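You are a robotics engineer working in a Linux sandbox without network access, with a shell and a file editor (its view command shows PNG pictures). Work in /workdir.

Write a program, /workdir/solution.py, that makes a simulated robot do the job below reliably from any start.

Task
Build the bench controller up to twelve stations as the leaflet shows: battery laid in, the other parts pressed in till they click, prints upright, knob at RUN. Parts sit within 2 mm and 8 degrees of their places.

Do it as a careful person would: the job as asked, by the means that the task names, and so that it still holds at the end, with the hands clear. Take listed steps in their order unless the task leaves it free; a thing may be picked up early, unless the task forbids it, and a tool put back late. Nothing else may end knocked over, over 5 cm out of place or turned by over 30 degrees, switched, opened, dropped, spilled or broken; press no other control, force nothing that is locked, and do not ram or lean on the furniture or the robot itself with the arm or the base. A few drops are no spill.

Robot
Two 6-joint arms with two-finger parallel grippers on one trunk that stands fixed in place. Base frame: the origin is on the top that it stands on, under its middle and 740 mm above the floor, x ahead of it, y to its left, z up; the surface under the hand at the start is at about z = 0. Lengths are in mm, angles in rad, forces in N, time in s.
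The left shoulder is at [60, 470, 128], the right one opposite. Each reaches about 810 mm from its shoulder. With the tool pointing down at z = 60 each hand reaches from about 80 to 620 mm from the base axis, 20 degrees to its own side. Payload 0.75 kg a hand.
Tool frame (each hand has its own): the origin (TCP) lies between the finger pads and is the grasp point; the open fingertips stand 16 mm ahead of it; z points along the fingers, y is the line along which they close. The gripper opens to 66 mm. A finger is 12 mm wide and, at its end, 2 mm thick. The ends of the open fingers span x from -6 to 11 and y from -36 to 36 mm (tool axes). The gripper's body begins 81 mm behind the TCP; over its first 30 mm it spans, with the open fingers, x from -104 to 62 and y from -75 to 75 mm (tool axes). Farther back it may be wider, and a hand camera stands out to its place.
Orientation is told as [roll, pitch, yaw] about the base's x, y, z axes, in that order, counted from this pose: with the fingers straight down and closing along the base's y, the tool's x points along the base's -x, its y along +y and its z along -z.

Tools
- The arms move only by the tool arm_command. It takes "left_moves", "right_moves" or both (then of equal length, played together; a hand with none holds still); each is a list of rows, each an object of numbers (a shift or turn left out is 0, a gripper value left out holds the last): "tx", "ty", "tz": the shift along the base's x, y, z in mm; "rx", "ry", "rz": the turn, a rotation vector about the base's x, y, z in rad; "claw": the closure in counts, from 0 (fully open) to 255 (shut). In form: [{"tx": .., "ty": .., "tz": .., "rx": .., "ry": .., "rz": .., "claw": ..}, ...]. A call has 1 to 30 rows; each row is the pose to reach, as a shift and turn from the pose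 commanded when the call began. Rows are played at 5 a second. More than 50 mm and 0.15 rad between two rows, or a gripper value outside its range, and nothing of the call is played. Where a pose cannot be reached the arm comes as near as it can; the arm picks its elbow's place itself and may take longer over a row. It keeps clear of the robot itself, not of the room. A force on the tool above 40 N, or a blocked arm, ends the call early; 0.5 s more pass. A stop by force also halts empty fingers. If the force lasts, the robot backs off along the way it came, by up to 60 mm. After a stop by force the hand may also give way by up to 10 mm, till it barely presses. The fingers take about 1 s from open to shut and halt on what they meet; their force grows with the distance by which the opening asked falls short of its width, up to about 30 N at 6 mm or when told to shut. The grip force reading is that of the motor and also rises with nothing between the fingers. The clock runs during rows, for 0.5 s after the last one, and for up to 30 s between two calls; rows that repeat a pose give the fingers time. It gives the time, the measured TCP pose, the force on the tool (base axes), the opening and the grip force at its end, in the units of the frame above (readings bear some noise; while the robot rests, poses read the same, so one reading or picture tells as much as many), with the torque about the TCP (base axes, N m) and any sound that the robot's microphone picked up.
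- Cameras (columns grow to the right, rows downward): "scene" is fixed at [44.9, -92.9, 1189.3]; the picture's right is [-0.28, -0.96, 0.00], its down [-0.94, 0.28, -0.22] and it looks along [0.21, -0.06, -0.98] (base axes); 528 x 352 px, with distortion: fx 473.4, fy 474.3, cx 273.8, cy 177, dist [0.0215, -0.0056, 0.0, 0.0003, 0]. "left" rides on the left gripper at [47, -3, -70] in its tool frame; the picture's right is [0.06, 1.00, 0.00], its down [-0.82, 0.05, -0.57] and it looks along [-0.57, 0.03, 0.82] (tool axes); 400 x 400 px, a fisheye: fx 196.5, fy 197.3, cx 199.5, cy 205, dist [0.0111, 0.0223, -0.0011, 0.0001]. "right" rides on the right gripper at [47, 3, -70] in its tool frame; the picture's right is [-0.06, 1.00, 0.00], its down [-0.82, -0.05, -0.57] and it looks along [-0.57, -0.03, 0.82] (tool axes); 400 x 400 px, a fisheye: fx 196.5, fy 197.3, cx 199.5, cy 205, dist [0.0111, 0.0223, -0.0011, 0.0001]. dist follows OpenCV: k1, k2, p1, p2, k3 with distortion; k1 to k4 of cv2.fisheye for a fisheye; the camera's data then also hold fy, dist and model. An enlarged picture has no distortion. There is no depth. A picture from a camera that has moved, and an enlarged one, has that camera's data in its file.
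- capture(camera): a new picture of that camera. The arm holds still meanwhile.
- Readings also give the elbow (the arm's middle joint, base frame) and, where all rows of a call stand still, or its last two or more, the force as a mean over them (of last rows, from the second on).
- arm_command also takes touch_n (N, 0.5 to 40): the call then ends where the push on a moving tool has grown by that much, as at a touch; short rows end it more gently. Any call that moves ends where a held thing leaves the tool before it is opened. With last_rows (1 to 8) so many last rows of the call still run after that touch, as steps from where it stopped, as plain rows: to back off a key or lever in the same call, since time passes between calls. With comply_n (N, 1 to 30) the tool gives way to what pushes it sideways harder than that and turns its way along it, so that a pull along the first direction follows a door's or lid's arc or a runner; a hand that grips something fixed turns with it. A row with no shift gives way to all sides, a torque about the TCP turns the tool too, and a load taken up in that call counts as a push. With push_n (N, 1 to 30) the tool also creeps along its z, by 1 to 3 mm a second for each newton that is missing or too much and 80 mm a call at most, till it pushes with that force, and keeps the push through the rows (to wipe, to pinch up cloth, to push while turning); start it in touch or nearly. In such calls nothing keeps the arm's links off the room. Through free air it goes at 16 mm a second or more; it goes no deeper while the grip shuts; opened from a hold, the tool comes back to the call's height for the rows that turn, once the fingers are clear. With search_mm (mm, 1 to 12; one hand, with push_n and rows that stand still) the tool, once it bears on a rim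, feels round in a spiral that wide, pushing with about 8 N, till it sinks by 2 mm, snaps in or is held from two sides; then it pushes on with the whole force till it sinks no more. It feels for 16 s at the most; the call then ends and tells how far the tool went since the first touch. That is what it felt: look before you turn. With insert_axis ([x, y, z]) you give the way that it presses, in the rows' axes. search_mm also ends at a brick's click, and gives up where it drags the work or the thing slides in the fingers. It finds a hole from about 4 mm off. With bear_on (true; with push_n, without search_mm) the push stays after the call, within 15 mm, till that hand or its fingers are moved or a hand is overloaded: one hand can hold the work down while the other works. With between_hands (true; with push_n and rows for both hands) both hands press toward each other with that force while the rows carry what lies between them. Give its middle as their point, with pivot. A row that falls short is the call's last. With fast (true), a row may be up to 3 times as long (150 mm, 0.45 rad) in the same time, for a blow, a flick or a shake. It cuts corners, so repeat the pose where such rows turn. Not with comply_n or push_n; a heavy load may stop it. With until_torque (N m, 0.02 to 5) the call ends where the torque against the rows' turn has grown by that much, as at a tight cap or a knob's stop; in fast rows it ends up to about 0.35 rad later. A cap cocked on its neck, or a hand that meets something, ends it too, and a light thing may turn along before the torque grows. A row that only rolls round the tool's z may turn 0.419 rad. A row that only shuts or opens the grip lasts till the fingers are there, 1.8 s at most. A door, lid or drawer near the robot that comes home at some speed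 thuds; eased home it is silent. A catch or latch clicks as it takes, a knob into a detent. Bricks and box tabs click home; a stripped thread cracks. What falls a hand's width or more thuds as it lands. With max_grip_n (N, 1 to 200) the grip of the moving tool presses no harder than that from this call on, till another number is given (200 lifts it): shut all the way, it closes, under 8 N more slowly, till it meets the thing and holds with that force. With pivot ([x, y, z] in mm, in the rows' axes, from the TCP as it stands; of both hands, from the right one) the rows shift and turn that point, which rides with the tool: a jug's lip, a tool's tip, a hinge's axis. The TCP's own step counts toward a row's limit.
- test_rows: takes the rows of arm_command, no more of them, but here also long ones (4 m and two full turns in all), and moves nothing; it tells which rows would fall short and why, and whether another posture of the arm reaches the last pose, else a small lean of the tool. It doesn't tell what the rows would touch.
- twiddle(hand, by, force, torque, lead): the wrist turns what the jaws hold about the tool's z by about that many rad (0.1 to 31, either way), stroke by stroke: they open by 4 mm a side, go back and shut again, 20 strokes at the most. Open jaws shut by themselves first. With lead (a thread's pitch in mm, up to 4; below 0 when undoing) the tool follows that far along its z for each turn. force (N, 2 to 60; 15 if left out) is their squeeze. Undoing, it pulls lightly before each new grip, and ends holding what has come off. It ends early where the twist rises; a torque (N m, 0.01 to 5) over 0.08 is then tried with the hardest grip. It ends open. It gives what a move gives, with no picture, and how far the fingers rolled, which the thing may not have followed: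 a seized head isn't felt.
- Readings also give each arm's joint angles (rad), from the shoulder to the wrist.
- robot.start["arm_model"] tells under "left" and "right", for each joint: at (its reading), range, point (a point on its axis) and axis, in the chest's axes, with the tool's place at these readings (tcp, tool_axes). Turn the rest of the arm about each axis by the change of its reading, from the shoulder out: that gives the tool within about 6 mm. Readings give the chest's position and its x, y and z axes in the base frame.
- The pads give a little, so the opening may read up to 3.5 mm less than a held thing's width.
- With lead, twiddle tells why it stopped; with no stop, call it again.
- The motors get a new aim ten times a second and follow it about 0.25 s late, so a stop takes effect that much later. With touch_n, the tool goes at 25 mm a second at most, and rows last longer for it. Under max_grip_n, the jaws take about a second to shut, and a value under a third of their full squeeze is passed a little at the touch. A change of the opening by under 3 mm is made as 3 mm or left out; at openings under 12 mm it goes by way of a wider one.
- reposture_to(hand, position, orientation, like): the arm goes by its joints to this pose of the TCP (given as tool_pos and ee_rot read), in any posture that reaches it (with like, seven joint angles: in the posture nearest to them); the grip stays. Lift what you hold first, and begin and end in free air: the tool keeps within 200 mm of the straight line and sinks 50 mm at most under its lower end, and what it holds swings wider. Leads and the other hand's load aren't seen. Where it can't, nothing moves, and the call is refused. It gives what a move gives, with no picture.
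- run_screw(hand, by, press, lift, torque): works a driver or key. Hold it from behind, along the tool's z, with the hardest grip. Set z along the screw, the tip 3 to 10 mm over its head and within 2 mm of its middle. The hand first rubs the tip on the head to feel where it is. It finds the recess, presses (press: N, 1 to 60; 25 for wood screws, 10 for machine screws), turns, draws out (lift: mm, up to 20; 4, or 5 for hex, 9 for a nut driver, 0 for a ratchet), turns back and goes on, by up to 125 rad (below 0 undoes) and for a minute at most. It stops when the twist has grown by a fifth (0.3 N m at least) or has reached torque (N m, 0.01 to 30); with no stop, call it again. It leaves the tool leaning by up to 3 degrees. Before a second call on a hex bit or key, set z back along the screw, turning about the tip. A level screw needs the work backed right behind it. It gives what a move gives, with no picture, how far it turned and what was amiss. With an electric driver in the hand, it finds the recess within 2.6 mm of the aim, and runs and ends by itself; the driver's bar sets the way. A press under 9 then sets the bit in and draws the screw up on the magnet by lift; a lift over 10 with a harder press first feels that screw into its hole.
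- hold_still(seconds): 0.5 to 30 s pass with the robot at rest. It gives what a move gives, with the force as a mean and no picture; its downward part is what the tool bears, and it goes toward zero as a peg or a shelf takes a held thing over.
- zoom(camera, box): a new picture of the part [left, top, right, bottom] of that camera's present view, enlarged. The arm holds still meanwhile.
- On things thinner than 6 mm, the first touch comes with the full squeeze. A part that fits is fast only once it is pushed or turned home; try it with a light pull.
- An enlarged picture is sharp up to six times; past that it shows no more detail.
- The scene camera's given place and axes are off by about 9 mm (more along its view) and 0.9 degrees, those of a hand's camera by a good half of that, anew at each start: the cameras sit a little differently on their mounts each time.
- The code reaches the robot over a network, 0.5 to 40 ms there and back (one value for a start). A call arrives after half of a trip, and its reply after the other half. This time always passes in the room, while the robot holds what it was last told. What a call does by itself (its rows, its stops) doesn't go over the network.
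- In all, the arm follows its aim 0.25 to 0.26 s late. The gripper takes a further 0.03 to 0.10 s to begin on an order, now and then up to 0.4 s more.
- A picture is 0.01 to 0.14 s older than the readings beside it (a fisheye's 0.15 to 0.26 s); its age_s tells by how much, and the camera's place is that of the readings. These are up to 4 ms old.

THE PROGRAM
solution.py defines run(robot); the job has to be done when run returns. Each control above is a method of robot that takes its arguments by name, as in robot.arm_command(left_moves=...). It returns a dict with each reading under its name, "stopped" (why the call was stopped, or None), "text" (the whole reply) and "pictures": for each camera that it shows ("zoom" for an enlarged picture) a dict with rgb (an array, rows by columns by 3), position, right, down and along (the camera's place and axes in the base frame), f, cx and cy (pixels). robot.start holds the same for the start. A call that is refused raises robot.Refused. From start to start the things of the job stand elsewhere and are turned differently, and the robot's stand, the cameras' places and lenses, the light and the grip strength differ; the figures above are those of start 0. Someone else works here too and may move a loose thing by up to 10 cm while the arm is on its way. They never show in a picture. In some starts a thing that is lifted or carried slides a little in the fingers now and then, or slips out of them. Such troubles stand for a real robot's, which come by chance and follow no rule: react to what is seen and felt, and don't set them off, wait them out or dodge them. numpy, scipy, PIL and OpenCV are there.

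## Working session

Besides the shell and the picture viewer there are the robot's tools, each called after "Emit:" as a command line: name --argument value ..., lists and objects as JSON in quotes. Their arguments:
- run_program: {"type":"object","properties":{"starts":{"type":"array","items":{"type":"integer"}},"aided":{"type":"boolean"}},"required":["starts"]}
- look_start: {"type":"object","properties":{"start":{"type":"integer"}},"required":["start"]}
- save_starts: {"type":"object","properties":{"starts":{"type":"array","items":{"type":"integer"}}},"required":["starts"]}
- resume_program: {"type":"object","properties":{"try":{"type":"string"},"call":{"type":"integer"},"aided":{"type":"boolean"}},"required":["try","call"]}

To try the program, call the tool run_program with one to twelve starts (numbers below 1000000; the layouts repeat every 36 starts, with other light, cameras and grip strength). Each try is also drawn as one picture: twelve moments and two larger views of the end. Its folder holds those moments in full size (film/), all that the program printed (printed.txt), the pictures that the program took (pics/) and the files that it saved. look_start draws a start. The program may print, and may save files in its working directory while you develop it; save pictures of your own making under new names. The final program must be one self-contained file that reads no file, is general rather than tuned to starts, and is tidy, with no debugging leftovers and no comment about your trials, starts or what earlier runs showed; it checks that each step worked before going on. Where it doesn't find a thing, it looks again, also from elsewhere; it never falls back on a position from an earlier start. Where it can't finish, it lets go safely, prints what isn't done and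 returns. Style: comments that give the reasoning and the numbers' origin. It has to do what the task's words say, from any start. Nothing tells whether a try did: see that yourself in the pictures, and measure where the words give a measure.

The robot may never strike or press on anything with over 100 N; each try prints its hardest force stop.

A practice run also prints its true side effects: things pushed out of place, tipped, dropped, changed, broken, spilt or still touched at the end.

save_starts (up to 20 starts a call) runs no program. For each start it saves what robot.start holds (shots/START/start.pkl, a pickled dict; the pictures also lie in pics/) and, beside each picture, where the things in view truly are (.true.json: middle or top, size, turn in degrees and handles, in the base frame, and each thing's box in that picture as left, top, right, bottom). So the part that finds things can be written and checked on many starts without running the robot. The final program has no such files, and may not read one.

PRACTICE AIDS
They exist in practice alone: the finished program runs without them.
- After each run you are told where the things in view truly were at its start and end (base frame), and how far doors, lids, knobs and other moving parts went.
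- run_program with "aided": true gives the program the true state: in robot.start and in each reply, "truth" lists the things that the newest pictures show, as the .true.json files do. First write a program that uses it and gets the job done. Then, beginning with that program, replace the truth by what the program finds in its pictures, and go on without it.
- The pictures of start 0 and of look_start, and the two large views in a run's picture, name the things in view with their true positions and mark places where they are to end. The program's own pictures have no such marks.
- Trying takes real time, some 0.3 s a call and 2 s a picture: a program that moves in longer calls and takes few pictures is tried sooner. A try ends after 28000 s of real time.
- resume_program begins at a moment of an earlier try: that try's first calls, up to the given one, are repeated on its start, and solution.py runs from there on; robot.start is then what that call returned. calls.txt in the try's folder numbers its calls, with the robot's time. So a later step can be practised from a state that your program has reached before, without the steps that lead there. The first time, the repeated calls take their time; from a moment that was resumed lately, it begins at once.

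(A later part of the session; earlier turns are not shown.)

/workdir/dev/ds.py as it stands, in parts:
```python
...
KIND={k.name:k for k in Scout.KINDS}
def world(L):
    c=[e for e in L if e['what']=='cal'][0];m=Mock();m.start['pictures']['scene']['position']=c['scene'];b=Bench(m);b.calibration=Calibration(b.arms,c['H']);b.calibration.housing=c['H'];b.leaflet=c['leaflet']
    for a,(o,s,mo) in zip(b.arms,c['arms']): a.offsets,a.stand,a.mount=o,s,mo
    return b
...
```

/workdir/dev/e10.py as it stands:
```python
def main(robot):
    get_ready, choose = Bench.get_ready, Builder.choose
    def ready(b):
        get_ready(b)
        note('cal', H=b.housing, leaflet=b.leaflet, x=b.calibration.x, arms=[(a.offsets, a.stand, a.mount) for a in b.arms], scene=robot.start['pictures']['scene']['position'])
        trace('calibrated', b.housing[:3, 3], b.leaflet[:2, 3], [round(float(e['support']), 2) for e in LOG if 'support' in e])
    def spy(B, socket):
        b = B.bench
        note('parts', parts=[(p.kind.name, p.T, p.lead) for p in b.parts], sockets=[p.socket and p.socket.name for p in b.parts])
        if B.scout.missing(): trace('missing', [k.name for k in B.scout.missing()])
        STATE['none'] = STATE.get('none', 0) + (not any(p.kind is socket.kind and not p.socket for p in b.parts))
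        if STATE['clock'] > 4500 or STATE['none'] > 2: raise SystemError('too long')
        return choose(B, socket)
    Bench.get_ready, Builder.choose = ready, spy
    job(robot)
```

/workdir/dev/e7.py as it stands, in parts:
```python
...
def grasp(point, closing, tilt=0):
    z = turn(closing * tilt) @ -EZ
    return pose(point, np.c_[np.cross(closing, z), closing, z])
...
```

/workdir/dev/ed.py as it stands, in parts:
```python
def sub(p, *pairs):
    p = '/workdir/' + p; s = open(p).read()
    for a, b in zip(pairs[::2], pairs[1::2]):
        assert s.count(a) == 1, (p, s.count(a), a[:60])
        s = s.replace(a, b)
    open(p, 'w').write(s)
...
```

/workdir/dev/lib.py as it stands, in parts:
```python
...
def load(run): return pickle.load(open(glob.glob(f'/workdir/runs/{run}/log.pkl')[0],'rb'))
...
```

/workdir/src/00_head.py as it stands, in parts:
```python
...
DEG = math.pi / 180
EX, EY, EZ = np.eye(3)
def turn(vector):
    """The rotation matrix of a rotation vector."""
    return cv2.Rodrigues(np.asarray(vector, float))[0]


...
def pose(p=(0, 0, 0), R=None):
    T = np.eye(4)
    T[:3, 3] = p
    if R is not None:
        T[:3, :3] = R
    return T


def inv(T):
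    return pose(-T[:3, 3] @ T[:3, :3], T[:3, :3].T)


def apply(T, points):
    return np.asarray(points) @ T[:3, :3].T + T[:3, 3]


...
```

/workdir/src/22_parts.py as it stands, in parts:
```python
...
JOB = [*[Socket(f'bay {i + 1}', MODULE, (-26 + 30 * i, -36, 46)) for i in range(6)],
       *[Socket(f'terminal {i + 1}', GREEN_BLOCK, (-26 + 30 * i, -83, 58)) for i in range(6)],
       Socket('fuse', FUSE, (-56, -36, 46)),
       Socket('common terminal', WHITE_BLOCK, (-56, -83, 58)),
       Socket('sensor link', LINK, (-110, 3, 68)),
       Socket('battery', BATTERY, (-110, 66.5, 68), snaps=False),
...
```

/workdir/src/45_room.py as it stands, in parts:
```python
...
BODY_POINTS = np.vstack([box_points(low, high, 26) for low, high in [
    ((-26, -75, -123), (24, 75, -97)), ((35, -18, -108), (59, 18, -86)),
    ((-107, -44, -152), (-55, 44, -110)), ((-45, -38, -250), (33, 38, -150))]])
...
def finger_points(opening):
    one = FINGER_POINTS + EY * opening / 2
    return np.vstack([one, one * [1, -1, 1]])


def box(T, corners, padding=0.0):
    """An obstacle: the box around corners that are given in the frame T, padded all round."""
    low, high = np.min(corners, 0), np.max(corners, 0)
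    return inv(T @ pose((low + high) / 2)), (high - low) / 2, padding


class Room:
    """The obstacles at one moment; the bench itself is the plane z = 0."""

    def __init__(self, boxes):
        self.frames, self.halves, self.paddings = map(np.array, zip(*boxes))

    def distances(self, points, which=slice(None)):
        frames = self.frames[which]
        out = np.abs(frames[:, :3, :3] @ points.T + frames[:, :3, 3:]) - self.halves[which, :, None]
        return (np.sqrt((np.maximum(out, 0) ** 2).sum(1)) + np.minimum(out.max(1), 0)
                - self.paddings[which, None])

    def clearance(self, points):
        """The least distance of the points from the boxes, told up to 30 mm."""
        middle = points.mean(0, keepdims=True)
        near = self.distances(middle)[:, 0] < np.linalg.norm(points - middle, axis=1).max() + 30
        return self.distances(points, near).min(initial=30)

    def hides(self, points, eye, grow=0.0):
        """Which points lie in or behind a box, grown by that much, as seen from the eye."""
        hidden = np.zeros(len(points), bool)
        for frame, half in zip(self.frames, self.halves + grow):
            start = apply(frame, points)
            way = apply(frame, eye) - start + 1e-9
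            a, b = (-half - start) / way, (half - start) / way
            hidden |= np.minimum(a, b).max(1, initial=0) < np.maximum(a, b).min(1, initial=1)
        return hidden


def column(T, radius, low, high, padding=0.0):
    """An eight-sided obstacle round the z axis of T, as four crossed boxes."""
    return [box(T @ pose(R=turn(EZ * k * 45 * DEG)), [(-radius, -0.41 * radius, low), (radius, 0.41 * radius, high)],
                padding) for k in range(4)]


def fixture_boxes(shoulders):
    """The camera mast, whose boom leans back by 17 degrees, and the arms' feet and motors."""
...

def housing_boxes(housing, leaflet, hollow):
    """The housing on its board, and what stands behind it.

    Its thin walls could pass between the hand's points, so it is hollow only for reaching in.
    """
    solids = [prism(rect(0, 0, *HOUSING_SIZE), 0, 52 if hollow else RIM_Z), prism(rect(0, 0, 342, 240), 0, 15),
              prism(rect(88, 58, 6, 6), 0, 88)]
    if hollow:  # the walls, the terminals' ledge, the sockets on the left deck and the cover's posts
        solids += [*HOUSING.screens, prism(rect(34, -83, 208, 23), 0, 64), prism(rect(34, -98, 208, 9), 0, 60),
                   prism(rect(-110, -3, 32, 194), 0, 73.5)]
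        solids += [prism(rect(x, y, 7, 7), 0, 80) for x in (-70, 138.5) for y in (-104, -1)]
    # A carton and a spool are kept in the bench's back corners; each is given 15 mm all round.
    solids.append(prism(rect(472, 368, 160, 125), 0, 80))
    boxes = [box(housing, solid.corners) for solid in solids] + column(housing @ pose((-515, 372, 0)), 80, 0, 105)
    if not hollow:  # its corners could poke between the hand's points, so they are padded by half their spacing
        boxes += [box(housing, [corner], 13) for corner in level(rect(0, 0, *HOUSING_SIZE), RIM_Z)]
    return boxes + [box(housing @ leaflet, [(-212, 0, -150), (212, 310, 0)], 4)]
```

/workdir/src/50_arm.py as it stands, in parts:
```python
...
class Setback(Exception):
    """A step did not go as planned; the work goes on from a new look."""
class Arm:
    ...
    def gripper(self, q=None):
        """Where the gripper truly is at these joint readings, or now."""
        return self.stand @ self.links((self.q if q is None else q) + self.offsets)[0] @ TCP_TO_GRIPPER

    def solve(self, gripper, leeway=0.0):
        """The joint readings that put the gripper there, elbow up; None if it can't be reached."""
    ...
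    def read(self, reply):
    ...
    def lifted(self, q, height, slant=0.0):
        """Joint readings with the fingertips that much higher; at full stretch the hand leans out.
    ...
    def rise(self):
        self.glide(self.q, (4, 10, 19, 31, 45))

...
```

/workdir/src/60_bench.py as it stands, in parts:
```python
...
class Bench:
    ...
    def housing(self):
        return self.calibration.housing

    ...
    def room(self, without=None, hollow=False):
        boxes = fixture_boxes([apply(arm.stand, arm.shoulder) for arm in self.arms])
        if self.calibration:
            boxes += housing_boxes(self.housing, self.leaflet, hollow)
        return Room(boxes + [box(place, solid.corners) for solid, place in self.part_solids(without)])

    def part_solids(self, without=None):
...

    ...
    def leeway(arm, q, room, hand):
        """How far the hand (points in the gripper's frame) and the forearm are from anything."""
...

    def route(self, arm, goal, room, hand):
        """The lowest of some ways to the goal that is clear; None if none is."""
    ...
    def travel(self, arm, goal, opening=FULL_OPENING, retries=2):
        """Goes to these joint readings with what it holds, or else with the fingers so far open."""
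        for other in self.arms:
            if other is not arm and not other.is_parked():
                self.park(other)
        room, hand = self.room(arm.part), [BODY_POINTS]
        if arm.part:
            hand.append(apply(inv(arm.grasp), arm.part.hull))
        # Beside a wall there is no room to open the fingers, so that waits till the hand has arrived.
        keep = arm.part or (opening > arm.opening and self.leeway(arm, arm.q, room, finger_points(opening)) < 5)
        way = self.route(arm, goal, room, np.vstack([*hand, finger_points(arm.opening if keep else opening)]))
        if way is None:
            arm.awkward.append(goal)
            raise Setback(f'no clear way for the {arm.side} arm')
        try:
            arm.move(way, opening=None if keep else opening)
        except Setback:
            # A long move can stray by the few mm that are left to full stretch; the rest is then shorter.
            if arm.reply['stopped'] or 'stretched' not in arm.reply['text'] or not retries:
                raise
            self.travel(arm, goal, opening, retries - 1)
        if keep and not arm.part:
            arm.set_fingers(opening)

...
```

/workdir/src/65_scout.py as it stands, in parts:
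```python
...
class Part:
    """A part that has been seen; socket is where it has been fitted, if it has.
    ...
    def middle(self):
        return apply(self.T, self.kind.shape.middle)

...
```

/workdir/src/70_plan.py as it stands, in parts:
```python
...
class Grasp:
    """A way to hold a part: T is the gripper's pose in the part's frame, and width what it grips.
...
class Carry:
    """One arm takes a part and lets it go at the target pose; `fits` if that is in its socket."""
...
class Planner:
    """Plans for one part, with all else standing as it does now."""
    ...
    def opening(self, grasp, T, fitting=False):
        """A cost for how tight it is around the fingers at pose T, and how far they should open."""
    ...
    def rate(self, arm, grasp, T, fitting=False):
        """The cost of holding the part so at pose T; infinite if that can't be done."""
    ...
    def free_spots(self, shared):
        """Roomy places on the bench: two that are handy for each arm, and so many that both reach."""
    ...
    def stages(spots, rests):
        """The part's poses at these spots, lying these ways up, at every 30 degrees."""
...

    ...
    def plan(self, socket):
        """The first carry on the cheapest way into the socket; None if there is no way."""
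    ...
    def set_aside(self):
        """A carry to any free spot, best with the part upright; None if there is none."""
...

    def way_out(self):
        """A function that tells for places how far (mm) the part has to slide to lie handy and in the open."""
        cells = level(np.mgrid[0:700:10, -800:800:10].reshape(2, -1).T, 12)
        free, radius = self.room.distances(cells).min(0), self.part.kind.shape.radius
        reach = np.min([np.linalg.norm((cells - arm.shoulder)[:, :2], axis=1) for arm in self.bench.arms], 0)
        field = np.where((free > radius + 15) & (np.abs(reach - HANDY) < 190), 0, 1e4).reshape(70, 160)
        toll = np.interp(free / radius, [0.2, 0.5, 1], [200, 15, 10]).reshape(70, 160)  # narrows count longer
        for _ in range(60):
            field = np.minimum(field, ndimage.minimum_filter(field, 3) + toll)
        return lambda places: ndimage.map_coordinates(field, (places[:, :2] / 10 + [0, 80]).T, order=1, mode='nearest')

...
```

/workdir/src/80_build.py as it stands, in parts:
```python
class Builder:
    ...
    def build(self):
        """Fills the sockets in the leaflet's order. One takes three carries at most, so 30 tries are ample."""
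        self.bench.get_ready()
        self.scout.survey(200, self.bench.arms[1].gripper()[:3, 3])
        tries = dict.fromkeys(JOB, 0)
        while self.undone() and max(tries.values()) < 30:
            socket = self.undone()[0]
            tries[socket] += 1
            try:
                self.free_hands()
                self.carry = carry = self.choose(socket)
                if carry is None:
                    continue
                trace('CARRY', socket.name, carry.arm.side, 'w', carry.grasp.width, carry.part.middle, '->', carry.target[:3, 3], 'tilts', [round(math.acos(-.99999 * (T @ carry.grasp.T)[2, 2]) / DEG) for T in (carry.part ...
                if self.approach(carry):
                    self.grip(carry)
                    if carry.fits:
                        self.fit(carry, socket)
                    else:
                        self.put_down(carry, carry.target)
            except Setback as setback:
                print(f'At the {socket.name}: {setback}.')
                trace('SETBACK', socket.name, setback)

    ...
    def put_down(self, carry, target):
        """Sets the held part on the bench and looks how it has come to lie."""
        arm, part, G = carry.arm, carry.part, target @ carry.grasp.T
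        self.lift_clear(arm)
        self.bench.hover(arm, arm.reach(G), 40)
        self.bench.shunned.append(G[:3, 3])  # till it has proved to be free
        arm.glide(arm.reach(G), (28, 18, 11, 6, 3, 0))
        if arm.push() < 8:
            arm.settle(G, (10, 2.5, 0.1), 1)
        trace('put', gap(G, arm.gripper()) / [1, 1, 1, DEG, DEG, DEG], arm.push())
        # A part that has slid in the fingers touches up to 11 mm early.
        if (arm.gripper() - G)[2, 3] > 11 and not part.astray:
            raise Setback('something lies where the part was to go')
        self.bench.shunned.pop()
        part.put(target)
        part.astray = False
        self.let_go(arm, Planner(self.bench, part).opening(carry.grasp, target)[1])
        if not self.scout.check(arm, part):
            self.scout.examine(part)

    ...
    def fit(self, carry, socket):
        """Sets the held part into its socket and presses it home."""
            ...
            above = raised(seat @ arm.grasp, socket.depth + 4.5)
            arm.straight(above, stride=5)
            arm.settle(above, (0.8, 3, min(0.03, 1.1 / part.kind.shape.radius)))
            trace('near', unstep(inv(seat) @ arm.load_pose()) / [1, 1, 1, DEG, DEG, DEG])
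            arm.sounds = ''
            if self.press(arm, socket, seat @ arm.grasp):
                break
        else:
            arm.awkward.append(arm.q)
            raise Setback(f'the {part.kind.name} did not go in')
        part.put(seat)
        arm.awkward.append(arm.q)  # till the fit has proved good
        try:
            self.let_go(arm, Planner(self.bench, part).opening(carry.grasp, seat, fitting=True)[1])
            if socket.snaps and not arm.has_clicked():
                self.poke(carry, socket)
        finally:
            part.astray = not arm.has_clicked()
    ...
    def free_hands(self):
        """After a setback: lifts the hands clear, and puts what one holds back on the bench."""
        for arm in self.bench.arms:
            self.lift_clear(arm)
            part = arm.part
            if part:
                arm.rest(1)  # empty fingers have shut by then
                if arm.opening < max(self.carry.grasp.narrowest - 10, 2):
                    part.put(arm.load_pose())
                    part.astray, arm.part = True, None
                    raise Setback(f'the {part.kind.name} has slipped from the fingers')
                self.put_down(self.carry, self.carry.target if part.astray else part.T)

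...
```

```bash
cd /workdir && export OMP_NUM_THREADS=1; cat > tmp/edit31.py <<'E'
exec(open('dev/ed.py').read())
sub('src/45_room.py',
'''    """The obstacles at one moment; the bench itself is the plane z = 0."""

    def __init__(self, boxes):
        self.frames, self.halves, self.paddings = map(np.array, zip(*boxes))
''','''    """The obstacles at one moment; the bench itself is the plane z = 0. Barred boxes hide nothing."""

    def __init__(self, boxes, barred):
        self.frames, self.halves, self.paddings = map(np.array, zip(*boxes, *barred))
        self.opaque = boxes
''',
'''        for frame, half in zip(self.frames, self.halves + grow):
            start = apply(frame, points)
            way = apply(frame, eye) - start + 1e-9
            a, b = (-half - start) / way, (half - start) / way
''','''        for frame, half, _ in self.opaque:
            start = apply(frame, points)
            way = apply(frame, eye) - start + 1e-9
            a, b = (-half - grow - start) / way, (half + grow - start) / way
''',
'''def housing_boxes(''','''def barred_boxes(shoulders):
    """The robot keeps its hands out of a drum of air over each arm's foot; the size is from test_rows."""
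    return [side for shoulder in shoulders for side in column(pose(shoulder * [1, 1, 0]), 108, 20, 80)]


def housing_boxes(''')
sub('src/60_bench.py',
'''        boxes = fixture_boxes([apply(arm.stand, arm.shoulder) for arm in self.arms])
        if self.calibration:
            boxes += housing_boxes(self.housing, self.leaflet, hollow)
        return Room(boxes + [box(place, solid.corners) for solid, place in self.part_solids(without)])
''','''        shoulders = [apply(arm.stand, arm.shoulder) for arm in self.arms]
        boxes = fixture_boxes(shoulders) + [box(place, solid.corners) for solid, place in self.part_solids(without)]
        if self.calibration:
            boxes += housing_boxes(self.housing, self.leaflet, hollow)
        return Room(boxes, barred_boxes(shoulders))
''',
'''        way = self.route(arm, goal, room, np.vstack([*hand, finger_points(arm.opening if keep else opening)]))
        if way is None:
''','''        hand = np.vstack([*hand, finger_points(arm.opening if keep else opening)])
        way = self.route(arm, goal, room, hand)
        for _ in range(2):  # close beside a corner every way comes nearer to it, though straight up is safe
            if way is None and self.leeway(arm, arm.q, room, hand) < 30:
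                arm.rise()
                way = self.route(arm, goal, room, hand)
        if way is None:
''')
sub('src/70_plan.py',
'''    def way_out(self):''','''    def resting_place(self, carry):
        """Where to put down the part of a carry that has failed: best where it is known to fit."""
        known = carry.target if self.part.astray else self.part.T
        rest = max(self.part.kind.rests, key=lambda T: T[2, :3] @ known[2, :3])
        return min([known, *self.stages(self.free_spots(shared=2), [rest])],
                   key=lambda T: self.rate(carry.arm, carry.grasp, T) + self.REGRIP_COST * (T is not known))

    def way_out(self):''')
sub('src/80_build.py',
'''self.put_down(self.carry, self.carry.target if part.astray else part.T)''','''self.put_down(self.carry, Planner(self.bench, part).resting_place(self.carry))''',
'''            raise Setback('something lies where the part was to go')''','''            arm.awkward.append(arm.q)
            raise Setback('something lies where the part was to go')''',
'''so 30 tries are ample''','''so 40 tries are ample''','''max(tries.values()) < 30''','''max(tries.values()) < 40''')
E
python tmp/edit31.py && cat dev/lib.py && dev/final.sh tmp/final_031.py; sed -n 1,118p src/22_parts.py
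```

```text
from scipy.optimize import least_squares
import glob,pickle,sys,time
sys.path.insert(0,'/workdir/tools')
from mont import mont
exec(open('/workdir/dev/base.py').read()); exec(open('/workdir/dev/kin.py').read())
for _f in sorted(glob.glob('/workdir/src/*.py')): exec(compile(open(_f).read(),_f,'exec'))
def campose(m):
    R=np.array([m['right'],m['down'],m['along']]).T; U,_,V=np.linalg.svd(R); return pose(m['position'],U@V)
def draw(pic,fits,s=1.0,gamma=0.7,text=None):
    im=cv2.resize((255*(np.clip(pic.rgb[...,::-1],0,255)/255.)**gamma).astype(np.uint8),None,fx=s,fy=s,interpolation=cv2.INTER_CUBIC)
    for f in fits if isinstance(fits,(list,tuple)) else [fits]:
        if f is None or f.edges is None: continue
        e=f.edges; px=pic.pixels(apply(f.T,e.points))
        for p,h,g in zip(px,e.half,f.found):
            a=((p-h*.6+.5)*s-.5)*16;b=((p+h*.6+.5)*s-.5)*16
            cv2.line(im,tuple(int(v) for v in a),tuple(int(v) for v in b),(0,255,255) if g>.4 else (255,0,255),1,cv2.LINE_AA,4)
    if text: cv2.putText(im,text,(3,14),0,0.45,(0,0,0),3);cv2.putText(im,text,(3,14),0,0.45,(255,255,255),1)
    return im
def load(run): return pickle.load(open(glob.glob(f'/workdir/runs/{run}/log.pkl')[0],'rb'))
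def pic_of(e): return Picture(dict(rgb=cv2.imdecode(e['jpg'],1)[...,::-1],f=e['f'],cx=e['c'][0],cy=e['c'][1]),e['camera'],e['bench'])
def show(e,s=0.75,text=None,edges=True):
    im=draw(pic_of(e),[],s,text=text or f"{e['n']} {e['what']} {e.get('side','')[:1]} {e.get('support',0):.2f} {e.get('count',0)}")
    for p,h,g in zip(e.get('px',[]) if edges else [],e.get('half',[]),e.get('found',[])):
        a=((p-h*.6+.5)*s-.5)*16;b=((p+h*.6+.5)*s-.5)*16
        if np.abs(a).max()<1e5: cv2.line(im,tuple(int(v) for v in a),tuple(int(v) for v in b),(0,255,255) if g>.4 else (255,0,255),1,cv2.LINE_AA,4)
    return im
def note(*a,**k): pass
def trace(*a): print(*a)
class Mock:
    def __init__(s,k=0): s.start=pickle.load(open(f'/workdir/shots/{k}/start.pkl','rb'))
def recal(L):
    b=Bench(Mock());A={a.side:a for a in b.arms}
    for e in L:
        if e['what']=='scene': b.calibration=Calibration(b.arms,e['T'])
        if e['what'] in('housing','fingers') and e['support']>(.7 if e['what']=='housing' else .8):
            a=A[e['side']];a.q=e['q'];p=pic_of(e)
            f=find_fingers(p,e['opening']) if e['what']=='fingers' else fit_edges(p,HOUSING,e['T'],stiffness([20]*3+[.1]*3),3,[(s,e['G']) for s in finger_solids(66,75)])
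            b.calibration.add(a,p,f,e['what']=='fingers')
    for e in L:
        if 'jpg' in e and 'side' in e and e['what']!='fingers':
            a=A[e['side']];c=a.gripper(e['q'])@a.mount
            if 'T' in e: e['T']=c@inv(e['camera'])@e['T']
            e['camera']=c;e['G']=a.gripper(e['q'])
    return b
def grid_view(p,F,size,px=300,g=2,G=10,text=None):
    sc=px/size;im,m=top_view(p,F,(size,size),sc);im=(255*((im*m[...,None])[::-1,:,::-1]/255)**.55).astype(np.uint8).copy();n=int(size/2/g)
    for i in range(-n,n+1):
        for j in range(-n,n+1): cv2.circle(im,(int(px/2+i*g*sc),int(px/2-j*g*sc)),1 if i*g%G==0==j*g%G else 0,(0,0,255),-1)
    if text: cv2.putText(im,text,(3,14),0,0.45,(0,255,255),1)
    return im
undefined set()
unused ['_', '__init__', 'run', 'vote']
longest 119 lines 2294
# ---------------------------------------------------------------------------------------------
# The parts, as fitted to close pictures. A part's frame has the origin in the middle of its foot
# and, once it is fitted, the housing's axes.
# ---------------------------------------------------------------------------------------------

def on_side(outline, normal, distance):
    """An outline (to the right, up) on the upright face with this outward normal."""
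    return outline @ np.array([np.cross(EZ, normal), EZ]) + normal * distance


def lathe(*rings):
    """A round body from its diameters at rising heights."""
    return [Solid(level(circle(0, 0, d0), z0), level(circle(0, 0, d1), z1))
            for (d0, z0), (d1, z1) in zip(rings, rings[1:]) if z1 > z0]


class Kind:
    """A kind of part.

    colour is its RGB as a share of the bench's. Each grip is the point that the fingertips pinch,
    the line that they close along, the width there, and a cost for the less handy ones. rests
    are the ways up that it can lie, and a round part may be fitted at any turn.
    """

    def __init__(self, name, shape, colour, grips, rests=(EZ, EX, -EX, EY, -EY, -EZ), is_round=False):
        self.name, self.shape, self.colour = name, shape, np.array(colour)
        self.grips, self.is_round = grips, is_round
        self.rests = [self.lying(up) for up in rests]
        body = max(shape.solids, key=lambda solid: np.ptp(solid.corners, axis=0).min()).corners  # its thickest piece
        self.body_middle, self.body_size = (body.min(0) + body.max(0)) / 2, np.ptp(body, axis=0)

    def lying(self, up):
        """Its pose with that side up and its middle over the origin."""
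        axis = unit(np.cross(up, EZ)) if abs(up[2]) < 1 else EX
        T = pose(R=turn(axis * math.acos(up[2]))) @ pose(-self.shape.middle)
        return raised(T, -apply(T, self.shape.corners)[:, 2].min())


# Fingertips stay 10 mm above a part's foot, which leaves 4 mm over its socket's rim.
MODULE = Kind(
    'module',
    Shape([prism(keyed(22, 44, 5), 0, 22, 0.4), prism(rect(0, -2.7, 15.6, 6), 20, 32, 0.7)],
          [Print(on_side(rect(side[0] * (7.05 * i - 12.1), 13.3, 1.7, 11.4), side, 11), DARKER, faint=True)
           for i in range(4) for side in (EX, -EX)]  # vents
          + [Print(level(rect(0, 9.4, 19, 13), 22), LIGHTER)]),  # label
    (0.28, 0.29, 0.33),
    [((0, -2.7, 24.5), EY, 6, 0), ((0, 0, 11), EY, 44, 0.1), ((0, -2.7, 16), EZ, 32, 0.8),
     ((0, -17.5, 11), EZ, 22, 2), ((0, 12, 11), EZ, 22, 1.2)],
    rests=(EZ, EX, -EX, EY, -EY, unit((0, -10, -21.7)), unit((0, 10, -16.3))))  # upside down it leans on its fin
BLOCK = Shape(
    [prism(keyed(20, 16, 5), 0, 19, 0.3)],
    [Print(level(circle(x, -1.2, 5.8, 10), 19.5), np.zeros(3)) for x in (-4.1, 4.1)]  # screws
    + [Print(on_side(rect(x, 10.5, 4.4, 5.2), -EY, 8), DARKER) for x in (-4.1, 4.1)],  # wire holes
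    spacing=1.8)
BLOCK_GRIPS = [((0, 0, 10), EY, 16, 0), ((0, -1, 10), EX, 20, 0.3)]
GREEN_BLOCK = Kind('green block', BLOCK, (0.32, 0.64, 0.44), BLOCK_GRIPS)
WHITE_BLOCK = Kind('white block', BLOCK, (0.8, 0.81, 0.87), BLOCK_GRIPS)
FUSE = Kind(
    'fuse carrier',
    Shape([prism(keyed(16, 30, 5), 0, 21, 0.4)],
          [Print(level(rect(-4.3, -1.6, 1.2, 5.7), 21), LIGHTER)], spacing=1.8),  # a letter's stem
    (0.33, 0.5, 0.96),
    [((0, 0, 11), EY, 30, 0), ((0, 0, 11), EX, 16, 0), ((0, 0, 10.5), EZ, 21, 0.3)])
LINK = Kind(
    'sensor link',
    Shape([prism(keyed(22, 16, 5), 0, 18.2, 0.4)],
          [Print(level(rect(x, -1.9, 1.1, 5.1), 18.2), DARKER) for x in (-7.6, -3.2, 4)],  # letters' stems
          spacing=1.8),
    (0.93, 0.55, 0.32),
    [((0, 0, 10), EY, 16, 0), ((0, -1, 10), EX, 22, 0.3)])
BATTERY = Kind(
    'battery',
    Shape([prism(rect(0, -1.5, 25.9, 44.1), 0, 16.7, 0.5)],
          [Print(level(rect(0, 14, 24, 10.9), 17.6), (-1, -1, 0))],  # the black band by the studs
          screens=[prism(rect(-6.4, 22.5, 6, 3), 5.5, 11.5), prism(rect(6.4, 22.5, 8.6, 3), 4, 13)]),
    (0.85, 0.7, 0.28),
    [((0, -2, 10), EX, 26, 0), ((0, -13, 10), EX, 26, 2), ((0, 9, 10), EX, 26, 2), ((0, 0, 9), EY, 48, 3)])
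CAP = Kind(
    'cap', Shape(lathe((17.6, 0), (17.6, 6), (24, 5), (24, 16), (22, 17))),
    (0.88, 0.31, 0.36),
    [((0, 0, 9), turn(EZ * k * 30 * DEG) @ EY, 24, 0) for k in range(6)],
    rests=(EZ, EX, -EZ), is_round=True)
KNOB = Kind(
    'knob',
    Shape([*lathe((41, 0), (41, 5), (36, 8)), prism(rect(0, 0, 10.4, 37.5), 5, 20, 2.2)],
          [Print(level(rect(0, 10.5, 2.5, 13.3), 20), LIGHTER)]),  # the pointer; RUN lies to the back
    (0.25, 0.26, 0.3),
    [((0, 0, 11.5), EX, 10.4, 0), ((0, 0, 12), EY, 37.5, 1.5)],
    rests=(EZ, -EZ))
COVER = Kind(
    'cover',
    Shape([prism(rect(0, 0, 215.5, 109.6), 0, 2, 0.3), prism(rect(0, 0, 33.9, 11.9), 1, 20, 1.4)],
          [Print(level(rect(35.4, 38.3, 121.4, 17.6), 2), (1, 0.5, -0.3))], spacing=4),  # yellow label
    (0.31, 0.47, 0.44),
    [((0, 0, 6.5), EY, 12, 0), ((0, 0, 6.5), EX, 34, 5)],
    rests=(EZ,))


class Socket:
    """A part's place in the housing; it first meets the socket `depth` above that."""

    def __init__(self, name, kind, place, depth=SOCKET_DEPTH, snaps=True):
        self.name, self.kind, self.place, self.depth, self.snaps = name, kind, pose(place), depth, snaps


# The leaflet's steps 2 to 8, in order.
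JOB = [*[Socket(f'bay {i + 1}', MODULE, (-26 + 30 * i, -36, 46)) for i in range(6)],
       *[Socket(f'terminal {i + 1}', GREEN_BLOCK, (-26 + 30 * i, -83, 58)) for i in range(6)],
       Socket('fuse', FUSE, (-56, -36, 46)),
       Socket('common terminal', WHITE_BLOCK, (-56, -83, 58)),
       Socket('sensor link', LINK, (-110, 3, 68)),
       Socket('battery', BATTERY, (-110, 66.5, 68), snaps=False),
       Socket('cap 1', CAP, (-110, -44, 68), depth=5),
       Socket('cap 2', CAP, (-110, -86, 68), depth=5),
       Socket('knob', KNOB, (88, 58, 79), depth=9),
       Socket('cover', COVER, (34.3, -52.3, 80.5), depth=5)]
```

```bash
cd /workdir && export OMP_NUM_THREADS=1; cat > dev/t38.py <<'E'
exec(open('/workdir/dev/ds.py').read())
def state(run,n):
    L=load(run);b=world(L)
    P=[p for p in L if p['what']=='parts' and p['n']<=n][-1]
    b.parts=[Part(KIND[k],T) for k,T,_ in P['parts']]
    S={s.name:s for s in JOB}
    for p,s in zip(b.parts,P['sockets']): p.socket=s and S[s]
    for e in L:
        if e['what']=='call' and e['n']<=n and 'left_joint angles' in e['r']:
            for a in b.arms: a.read(e['r'])
    return L,b,S
if __name__=='__main__':
  L,b,S=state('029_start85',956)
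  a=b.arms[0];e=[e for e in L if e['what']=='learn'][-1]
  a.part=min(b.parts,key=lambda p:math.dist(p.middle,(456.8,232.5,7.8)));a.grasp=e['grasp']
  room=b.room(a.part);hand=np.vstack([BODY_POINTS,apply(inv(a.grasp),a.part.hull),finger_points(a.opening)])
  goals=[a.solve(b.housing@S['cap 1'].place@pose(R=turn(EZ*y*DEG))@a.grasp) for y in range(0,360,60)]
  for k in range(3):
    print(a.gripper()[:3,3],b.leeway(a,a.q,room,hand),[None if g is None else (lambda w:w and len(w))(b.route(a,a.lifted(g,50),room,hand)) for g in goals])
    print([round(b.leeway(a,a.lifted(a.q,h),room,hand),1) for h in(4,10,19,31,45)])
    a.q=a.lifted(a.q,45)
  t=time.time();g=Grasp(a.grasp,24,0);print(Planner(b,a.part).resting_place(Carry(a.part,a,g,None,True))[:3,3],time.time()-t)
  for run,n,pt,sock in[('029_start56',815,(164.9,-548.4,9),'terminal 5'),('029_start58',948,(177,421,9),'fuse'),('029_start125',905,(226,517,9),None),('029_start84',750,(160,390,9),None)]:
    L,b,S=state(run,n)
    for p in sorted([p for p in b.parts if not p.socket],key=lambda p:min(math.dist(p.middle[:2],a.shoulder[:2]) for a in b.arms))[:2]:
        s=[s for s in JOB if s.kind is p.kind and not any(o.socket is s for o in b.parts)][0]
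        pl=Planner(b,p);c=pl.plan(s) or pl.set_aside()
        print(run,p.kind.name,p.middle,c and (c.arm.side,c.fits,(p.T@c.grasp.T)[:3,2],pl.opening(c.grasp,p.T),b.leeway(c.arm,c.arm.solve(p.T@c.grasp.T),pl.room,BODY_POINTS)))
E
python dev/t38.py
```

```text
[455.75 232.01  50.04] 14.897740342660938 [5, 5, 5, 5, 5, None]
[np.float64(15.1), np.float64(15.7), np.float64(13.0), np.float64(11.4), np.float64(11.5)]
[455.75 232.01  95.04] 11.474982264455832 [3, 3, 3, 3, 3, None]
[np.float64(11.7), np.float64(13.3), np.float64(17.7), np.float64(26.2), np.float64(30.0)]
[455.75 232.01 140.04] 30.0 [1, 1, 1, 1, 1, None]
[np.float64(30.0), np.float64(30.0), np.float64(30.0), np.float64(30.0), np.float64(30.0)]
[456.79 232.5   -0.73] 0.05587410926818848
plan cost 5.5
029_start56 green block [ 164.89 -548.38    9.41] ('right', np.False_, array([-0.62, -0.08, -0.78]), (np.float64(0.2920347640867139), np.float64(34.0)), np.float64(27.080204568791743))
plan cost 2.4
029_start56 knob [  53.49 -308.76   10.46] ('right', np.True_, array([ 0.01, -0.22, -0.97]), (0.18518518518518517, np.float64(28.4)), np.float64(27.179402103391737))
plan cost 20.2
029_start58 fuse carrier [174.88 419.97   7.8 ] ('left', np.False_, array([-0.25,  0.57, -0.78]), (np.float64(8.9519245985864), np.float64(24.0)), np.float64(20.58690688047878))
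plan cost 1.1
029_start58 sensor link [231.91 350.53   8.91] ('left', np.True_, array([ 0.,  0., -1.]), (0.18518518518518517, np.float64(34.0)), np.float64(30.0))
plan cost 10.5
029_start125 fuse carrier [225.65 517.5    7.77] ('left', np.False_, array([-0.22, -0.03, -0.97]), (0.18518518518518517, np.float64(39.0)), np.float64(30.0))
plan cost 1.1
029_start125 sensor link [237.95 357.09   8.87] ('left', np.True_, array([-0., -0., -1.]), (0.18518518518518517, np.float64(34.0)), np.float64(30.0))
plan cost 5.2
029_start84 sensor link [159.77 387.53   8.71] ('left', np.True_, array([-0.19,  0.39, -0.9 ]), (0.18518518518518517, np.float64(40.0)), np.float64(10.685606915935637))
plan cost 7.9
029_start84 fuse carrier [294.45 491.63   7.9 ] ('left', np.False_, array([ 0.48, -0.4 , -0.78]), (0.18518518518518517, np.float64(48.0)), np.float64(7.540759875724078))
```

```bash
cd /workdir && cat src/*.py dev/harness.py dev/e10.py > solution.py && python -c "import ast;ast.parse(open('solution.py').read())"
```

```text
(no output)
```

Emit:
run_program --starts '[85,121,56,58,125,84]' --aided true

```text
start 85: the program ran to its end; ended at 1449 s after 1107 calls; force stops 0; side effects: none; picture: runs/031_start85/film.png
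truly, at the start (base frame, mm): backup battery middle [434.0, 305.0, 9.0], turned 163.0 degrees; two-station module middle [128.0, 352.0, 11.0], turned 173.0 degrees; two-station module middle [165.0, 2.0, 11.0], turned -66.0 degrees; two-station module middle [237.0, 287.0, 11.0], turned -128.0 degrees; two-station module middle [98.0, 125.0, 11.0], turned 168.0 degrees; two-station module middle [351.0, 432.0, 11.0], turned -24.0 degrees; two-station module middle [645.0, 400.0, 11.0], turned 41.0 degrees; green terminal block middle [511.0, -84.0, 10.0], turned -36.0 degrees; green terminal block middle [216.0, -397.0, 10.0], turned -52.0 degrees; green terminal block middle [194.0, -234.0, 10.0], turned -171.0 degrees; green terminal block middle [64.0, -241.0, 10.0], turned 5.0 degrees; green terminal block middle [386.0, -168.0, 10.0], turned 43.0 degrees; green terminal block middle [102.0, -78.0, 10.0], turned -89.0 degrees; white terminal block middle [70.0, -289.0, 10.0], turned -27.0 degrees; blue fuse carrier middle [209.0, 360.0, 8.0], turned 42.0 degrees; orange sensor link middle [331.0, 232.0, 9.0], turned -22.0 degrees
truly, at the end (base frame, mm): backup battery middle [421.0, 160.0, 77.0], turned -90.0 degrees; two-station module middle [319.0, -14.0, 62.0], turned -90.0 degrees; two-station module middle [319.0, -44.0, 62.0], turned -90.0 degrees; two-station module middle [319.0, 46.0, 62.0], turned -90.0 degrees; two-station module middle [319.0, 76.0, 62.0], turned -90.0 degrees; two-station module middle [319.0, 16.0, 62.0], turned -90.0 degrees; two-station module middle [319.0, -74.0, 62.0], turned -89.0 degrees; green terminal block middle [272.0, 16.0, 68.0], turned -91.0 degrees; green terminal block middle [272.0, -14.0, 68.0], turned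 -90.0 degrees; green terminal block middle [272.0, 76.0, 68.0], turned -91.0 degrees; blue fuse carrier middle [319.0, 106.0, 57.0], turned -90.0 degrees; orange sensor link middle [358.0, 160.0, 77.0], turned -90.0 degrees; red blanking cap middle [311.0, 160.0, 77.0], turned 7.0 degrees; red blanking cap middle [269.0, 160.0, 77.0], turned -75.0 degrees; selector knob middle [413.0, -38.0, 88.0], turned -90.0 degrees; wiring cover middle [303.0, 17.0, 91.0], turned -90.0 degrees
At the cap 2: the cap sits askew in the fingers.
All parts are fitted.

start 121: the program ran to its end; ended at 1388 s after 988 calls; force stops 0; side effects: none; picture: runs/031_start121/film.png
truly, at the start (base frame, mm): backup battery middle [434.0, 305.0, 9.0], turned 163.0 degrees; two-station module middle [128.0, 352.0, 11.0], turned 173.0 degrees; two-station module middle [165.0, 2.0, 11.0], turned -66.0 degrees; two-station module middle [237.0, 287.0, 11.0], turned -128.0 degrees; two-station module middle [98.0, 125.0, 11.0], turned 168.0 degrees; two-station module middle [351.0, 432.0, 11.0], turned -24.0 degrees; two-station module middle [645.0, 400.0, 11.0], turned 41.0 degrees; green terminal block middle [511.0, -85.0, 10.0], turned -36.0 degrees; green terminal block middle [216.0, -397.0, 10.0], turned -52.0 degrees; green terminal block middle [193.0, -234.0, 10.0], turned -171.0 degrees; green terminal block middle [64.0, -241.0, 10.0], turned 5.0 degrees; green terminal block middle [386.0, -169.0, 10.0], turned 43.0 degrees; green terminal block middle [101.0, -78.0, 10.0], turned -89.0 degrees; white terminal block middle [70.0, -289.0, 10.0], turned -27.0 degrees; blue fuse carrier middle [209.0, 360.0, 8.0], turned 42.0 degrees; orange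 sensor link middle [331.0, 232.0, 9.0], turned -22.0 degrees
truly, at the end (base frame, mm): backup battery middle [422.0, 160.0, 77.0], turned -90.0 degrees; two-station module middle [319.0, -14.0, 62.0], turned -90.0 degrees; two-station module middle [319.0, -44.0, 62.0], turned -90.0 degrees; two-station module middle [319.0, 46.0, 62.0], turned -90.0 degrees; two-station module middle [319.0, 16.0, 62.0], turned -90.0 degrees; two-station module middle [319.0, -74.0, 62.0], turned -90.0 degrees; blue fuse carrier middle [319.0, 106.0, 57.0], turned -90.0 degrees; orange sensor link middle [358.0, 160.0, 77.0], turned -90.0 degrees; red blanking cap middle [311.0, 160.0, 77.0], turned 7.0 degrees; red blanking cap middle [269.0, 160.0, 77.0], turned -74.0 degrees; selector knob middle [413.0, -38.0, 88.0], turned -91.0 degrees; wiring cover middle [303.0, 16.0, 91.0], turned -90.0 degrees
All parts are fitted.

start 56: the program ran to its end; ended at 1420 s after 1058 calls; force stops 0; side effects: none; picture: runs/031_start56/film.png
truly, at the start (base frame, mm): backup battery middle [434.0, 220.0, 9.0], turned 53.0 degrees; two-station module middle [214.0, 200.0, 11.0], turned -82.0 degrees; two-station module middle [336.0, 155.0, 11.0], turned 137.0 degrees; two-station module middle [257.0, 302.0, 11.0], turned 0.0 degrees; two-station module middle [573.0, 231.0, 11.0], turned 82.0 degrees; two-station module middle [72.0, 69.0, 11.0], turned -34.0 degrees; two-station module middle [460.0, 469.0, 11.0], turned -115.0 degrees; green terminal block middle [190.0, -488.0, 10.0], turned -82.0 degrees; green terminal block middle [226.0, -331.0, 10.0], turned 48.0 degrees; green terminal block middle [187.0, -164.0, 10.0], turned 46.0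 degrees; green terminal block middle [557.0, -295.0, 10.0], turned -141.0 degrees; green terminal block middle [164.0, -548.0, 10.0], turned -172.0 degrees; green terminal block middle [97.0, -186.0, 10.0], turned -131.0 degrees; blue fuse carrier middle [127.0, 2.0, 8.0], turned 147.0 degrees; orange sensor link middle [381.0, 285.0, 9.0], turned -39.0 degrees; red blanking cap middle [353.0, 227.0, 9.0], turned 171.0 degrees
truly, at the end (base frame, mm): backup battery middle [421.0, 61.0, 77.0], turned -90.0 degrees; two-station module middle [319.0, -24.0, 62.0], turned -90.0 degrees; two-station module middle [319.0, -54.0, 62.0], turned -90.0 degrees; two-station module middle [319.0, -84.0, 62.0], turned -90.0 degrees; two-station module middle [319.0, -144.0, 62.0], turned -90.0 degrees; green terminal block middle [272.0, -54.0, 68.0], turned -90.0 degrees; blue fuse carrier middle [319.0, 6.0, 57.0], turned -90.0 degrees; orange sensor link middle [358.0, 60.0, 77.0], turned -90.0 degrees; red blanking cap middle [311.0, 60.0, 77.0], turned 81.0 degrees; red blanking cap middle [269.0, 60.0, 77.0], turned 138.0 degrees; selector knob middle [413.0, -138.0, 88.0], turned -91.0 degrees; wiring cover middle [303.0, -83.0, 91.0], turned -90.0 degrees
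At the bay 3: the fingers did not shut squarely on the module.
At the bay 4: the module has slid in the fingers.
At the terminal 5: the right arm fell short.
All parts are fitted.

start 58: the program ran to its end; ended at 1340 s after 971 calls; force stops 0; side effects: none; picture: runs/031_start58/film.png
truly, at the start (base frame, mm): backup battery middle [538.0, 350.0, 9.0], turned 87.0 degrees; two-station module middle [298.0, 291.0, 11.0], turned 167.0 degrees; two-station module middle [394.0, 296.0, 11.0], turned -161.0 degrees; two-station module middle [356.0, 409.0, 11.0], turned -12.0 degrees; two-station module middle [145.0, 292.0, 11.0], turned 145.0 degrees; two-station module middle [453.0, 308.0, 11.0], turned -150.0 degrees; two-station module middle [340.0, 522.0, 11.0], turned -176.0 degrees; green terminal block middle [166.0, 83.0, 10.0], turned -27.0 degrees; green terminal block middle [149.0, -263.0, 10.0], turned -89.0 degrees; green terminal block middle [282.0, -158.0, 10.0], turned -124.0 degrees; green terminal block middle [190.0, -1.0, 10.0], turned 44.0 degrees; green terminal block middle [548.0, -27.0, 10.0], turned -33.0 degrees; green terminal block middle [537.0, 43.0, 10.0], turned 29.0 degrees; white terminal block middle [513.0, -333.0, 10.0], turned -154.0 degrees; blue fuse carrier middle [177.0, 421.0, 8.0], turned 173.0 degrees; orange sensor link middle [234.0, 351.0, 9.0], turned -14.0 degrees
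truly, at the end (base frame, mm): backup battery middle [421.0, 161.0, 77.0], turned -90.0 degrees; two-station module middle [319.0, -74.0, 62.0], turned -90.0 degrees; two-station module middle [319.0, 46.0, 62.0], turned -90.0 degrees; two-station module middle [319.0, -14.0, 62.0], turned -90.0 degrees; two-station module middle [319.0, 76.0, 62.0], turned -90.0 degrees; two-station module middle [319.0, 16.0, 62.0], turned -90.0 degrees; two-station module middle [319.0, -44.0, 62.0], turned -90.0 degrees; green terminal block middle [272.0, 46.0, 68.0], turned -90.0 degrees; green terminal block middle [272.0, 76.0, 68.0], turned -91.0 degrees; white terminal block middle [272.0, 106.0, 68.0], turned -89.0 degrees; blue fuse carrier middle [319.0, 106.0, 57.0], turned -90.0 degrees; orange sensor link middle [358.0, 160.0, 77.0], turned -90.0 degrees; red blanking cap middle [311.0, 160.0, 77.0], turned -150.0 degrees; red blanking cap middle [269.0, 160.0, 77.0], turned 138.0 degrees; selector knob middle [413.0, -38.0, 88.0], turned -90.0 degrees; wiring cover middle [303.0, 17.0, 91.0], turned -90.0 degrees
At the terminal 5: the fingers did not get round the green block.
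At the fuse: the left arm fell short.
At the fuse: the left arm fell short.
At the fuse: the left arm fell short.
All parts are fitted.

start 125: the program ran to its end; ended at 1326 s after 947 calls; force stops 0; side effects: none; picture: runs/031_start125/film.png
truly, at the start (base frame, mm): backup battery middle [439.0, 378.0, 9.0], turned 81.0 degrees; two-station module middle [580.0, 422.0, 11.0], turned 149.0 degrees; two-station module middle [415.0, 264.0, 11.0], turned -110.0 degrees; two-station module middle [154.0, 255.0, 11.0], turned -14.0 degrees; two-station module middle [262.0, 301.0, 11.0], turned 79.0 degrees; two-station module middle [44.0, 272.0, 11.0], turned 101.0 degrees; two-station module middle [536.0, 152.0, 11.0], turned 123.0 degrees; green terminal block middle [204.0, -271.0, 10.0], turned -151.0 degrees; green terminal block middle [311.0, -156.0, 10.0], turned -178.0 degrees; green terminal block middle [186.0, -391.0, 10.0], turned 143.0 degrees; green terminal block middle [534.0, -73.0, 10.0], turned -20.0 degrees; green terminal block middle [170.0, 97.0, 10.0], turned -56.0 degrees; green terminal block middle [146.0, 15.0, 10.0], turned 6.0 degrees; white terminal block middle [178.0, -29.0, 10.0], turned 66.0 degrees; blue fuse carrier middle [226.0, 517.0, 8.0], turned 67.0 degrees; orange sensor link middle [239.0, 356.0, 9.0], turned 137.0 degrees
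truly, at the end (base frame, mm): backup battery middle [421.0, 160.0, 77.0], turned -90.0 degrees; two-station module middle [319.0, -74.0, 62.0], turned -90.0 degrees; two-station module middle [319.0, -14.0, 62.0], turned -90.0 degrees; two-station module middle [319.0, 16.0, 62.0], turned -90.0 degrees; two-station module middle [319.0, -44.0, 62.0], turned -90.0 degrees; green terminal block middle [272.0, -74.0, 68.0], turned -91.0 degrees; blue fuse carrier middle [319.0, 106.0, 57.0], turned -90.0 degrees; orange sensor link middle [358.0, 160.0, 77.0], turned -90.0 degrees; red blanking cap middle [269.0, 160.0, 77.0], turned -156.0 degrees; red blanking cap middle [311.0, 160.0, 77.0], turned 75.0 degrees; selector knob middle [413.0, -38.0, 88.0], turned -90.0 degrees; wiring cover middle [303.0, 17.0, 91.0], turned -90.0 degrees
All parts are fitted.

start 84: the program ran to its end; ended at 1605 s after 1166 calls; force stops 0; side effects: none; picture: runs/031_start84/film.png
truly, at the start (base frame, mm): backup battery middle [532.0, 190.0, 9.0], turned -42.0 degrees; two-station module middle [451.0, 386.0, 11.0], turned 174.0 degrees; two-station module middle [646.0, 406.0, 11.0], turned 29.0 degrees; two-station module middle [313.0, 575.0, 11.0], turned -142.0 degrees; two-station module middle [544.0, -28.0, 11.0], turned 179.0 degrees; two-station module middle [437.0, 280.0, 11.0], turned -64.0 degrees; two-station module middle [346.0, 406.0, 11.0], turned 66.0 degrees; green terminal block middle [237.0, 251.0, 10.0], turned -159.0 degrees; green terminal block middle [263.0, -175.0, 10.0], turned -75.0 degrees; green terminal block middle [289.0, -407.0, 10.0], turned -34.0 degrees; green terminal block middle [146.0, 116.0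, 10.0], turned -111.0 degrees; green terminal block middle [495.0, -136.0, 10.0], turned -46.0 degrees; green terminal block middle [453.0, -142.0, 10.0], turned -67.0 degrees; white terminal block middle [285.0, -334.0, 10.0], turned 176.0 degrees; blue fuse carrier middle [295.0, 494.0, 8.0], turned -69.0 degrees; orange sensor link middle [160.0, 390.0, 9.0], turned 27.0 degrees
truly, at the end (base frame, mm): backup battery middle [421.0, 160.0, 77.0], turned -90.0 degrees; two-station module middle [319.0, -44.0, 62.0], turned -90.0 degrees; two-station module middle [319.0, -14.0, 62.0], turned -90.0 degrees; two-station module middle [319.0, 76.0, 62.0], turned -90.0 degrees; two-station module middle [319.0, 46.0, 62.0], turned -89.0 degrees; green terminal block middle [272.0, 16.0, 68.0], turned -90.0 degrees; green terminal block middle [272.0, 46.0, 68.0], turned -90.0 degrees; green terminal block middle [272.0, 76.0, 68.0], turned -90.0 degrees; white terminal block middle [272.0, 106.0, 68.0], turned -90.0 degrees; blue fuse carrier middle [319.0, 106.0, 57.0], turned -91.0 degrees; orange sensor link middle [358.0, 160.0, 77.0], turned -90.0 degrees; red blanking cap middle [311.0, 160.0, 77.0], turned 163.0 degrees; selector knob middle [413.0, -38.0, 88.0], turned -90.0 degrees; wiring cover middle [303.0, 17.0, 91.0], turned -90.0 degrees
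At the fuse: the left arm fell short.
At the fuse: the left arm fell short.
At the battery: the battery is not home.
All parts are fitted.
```

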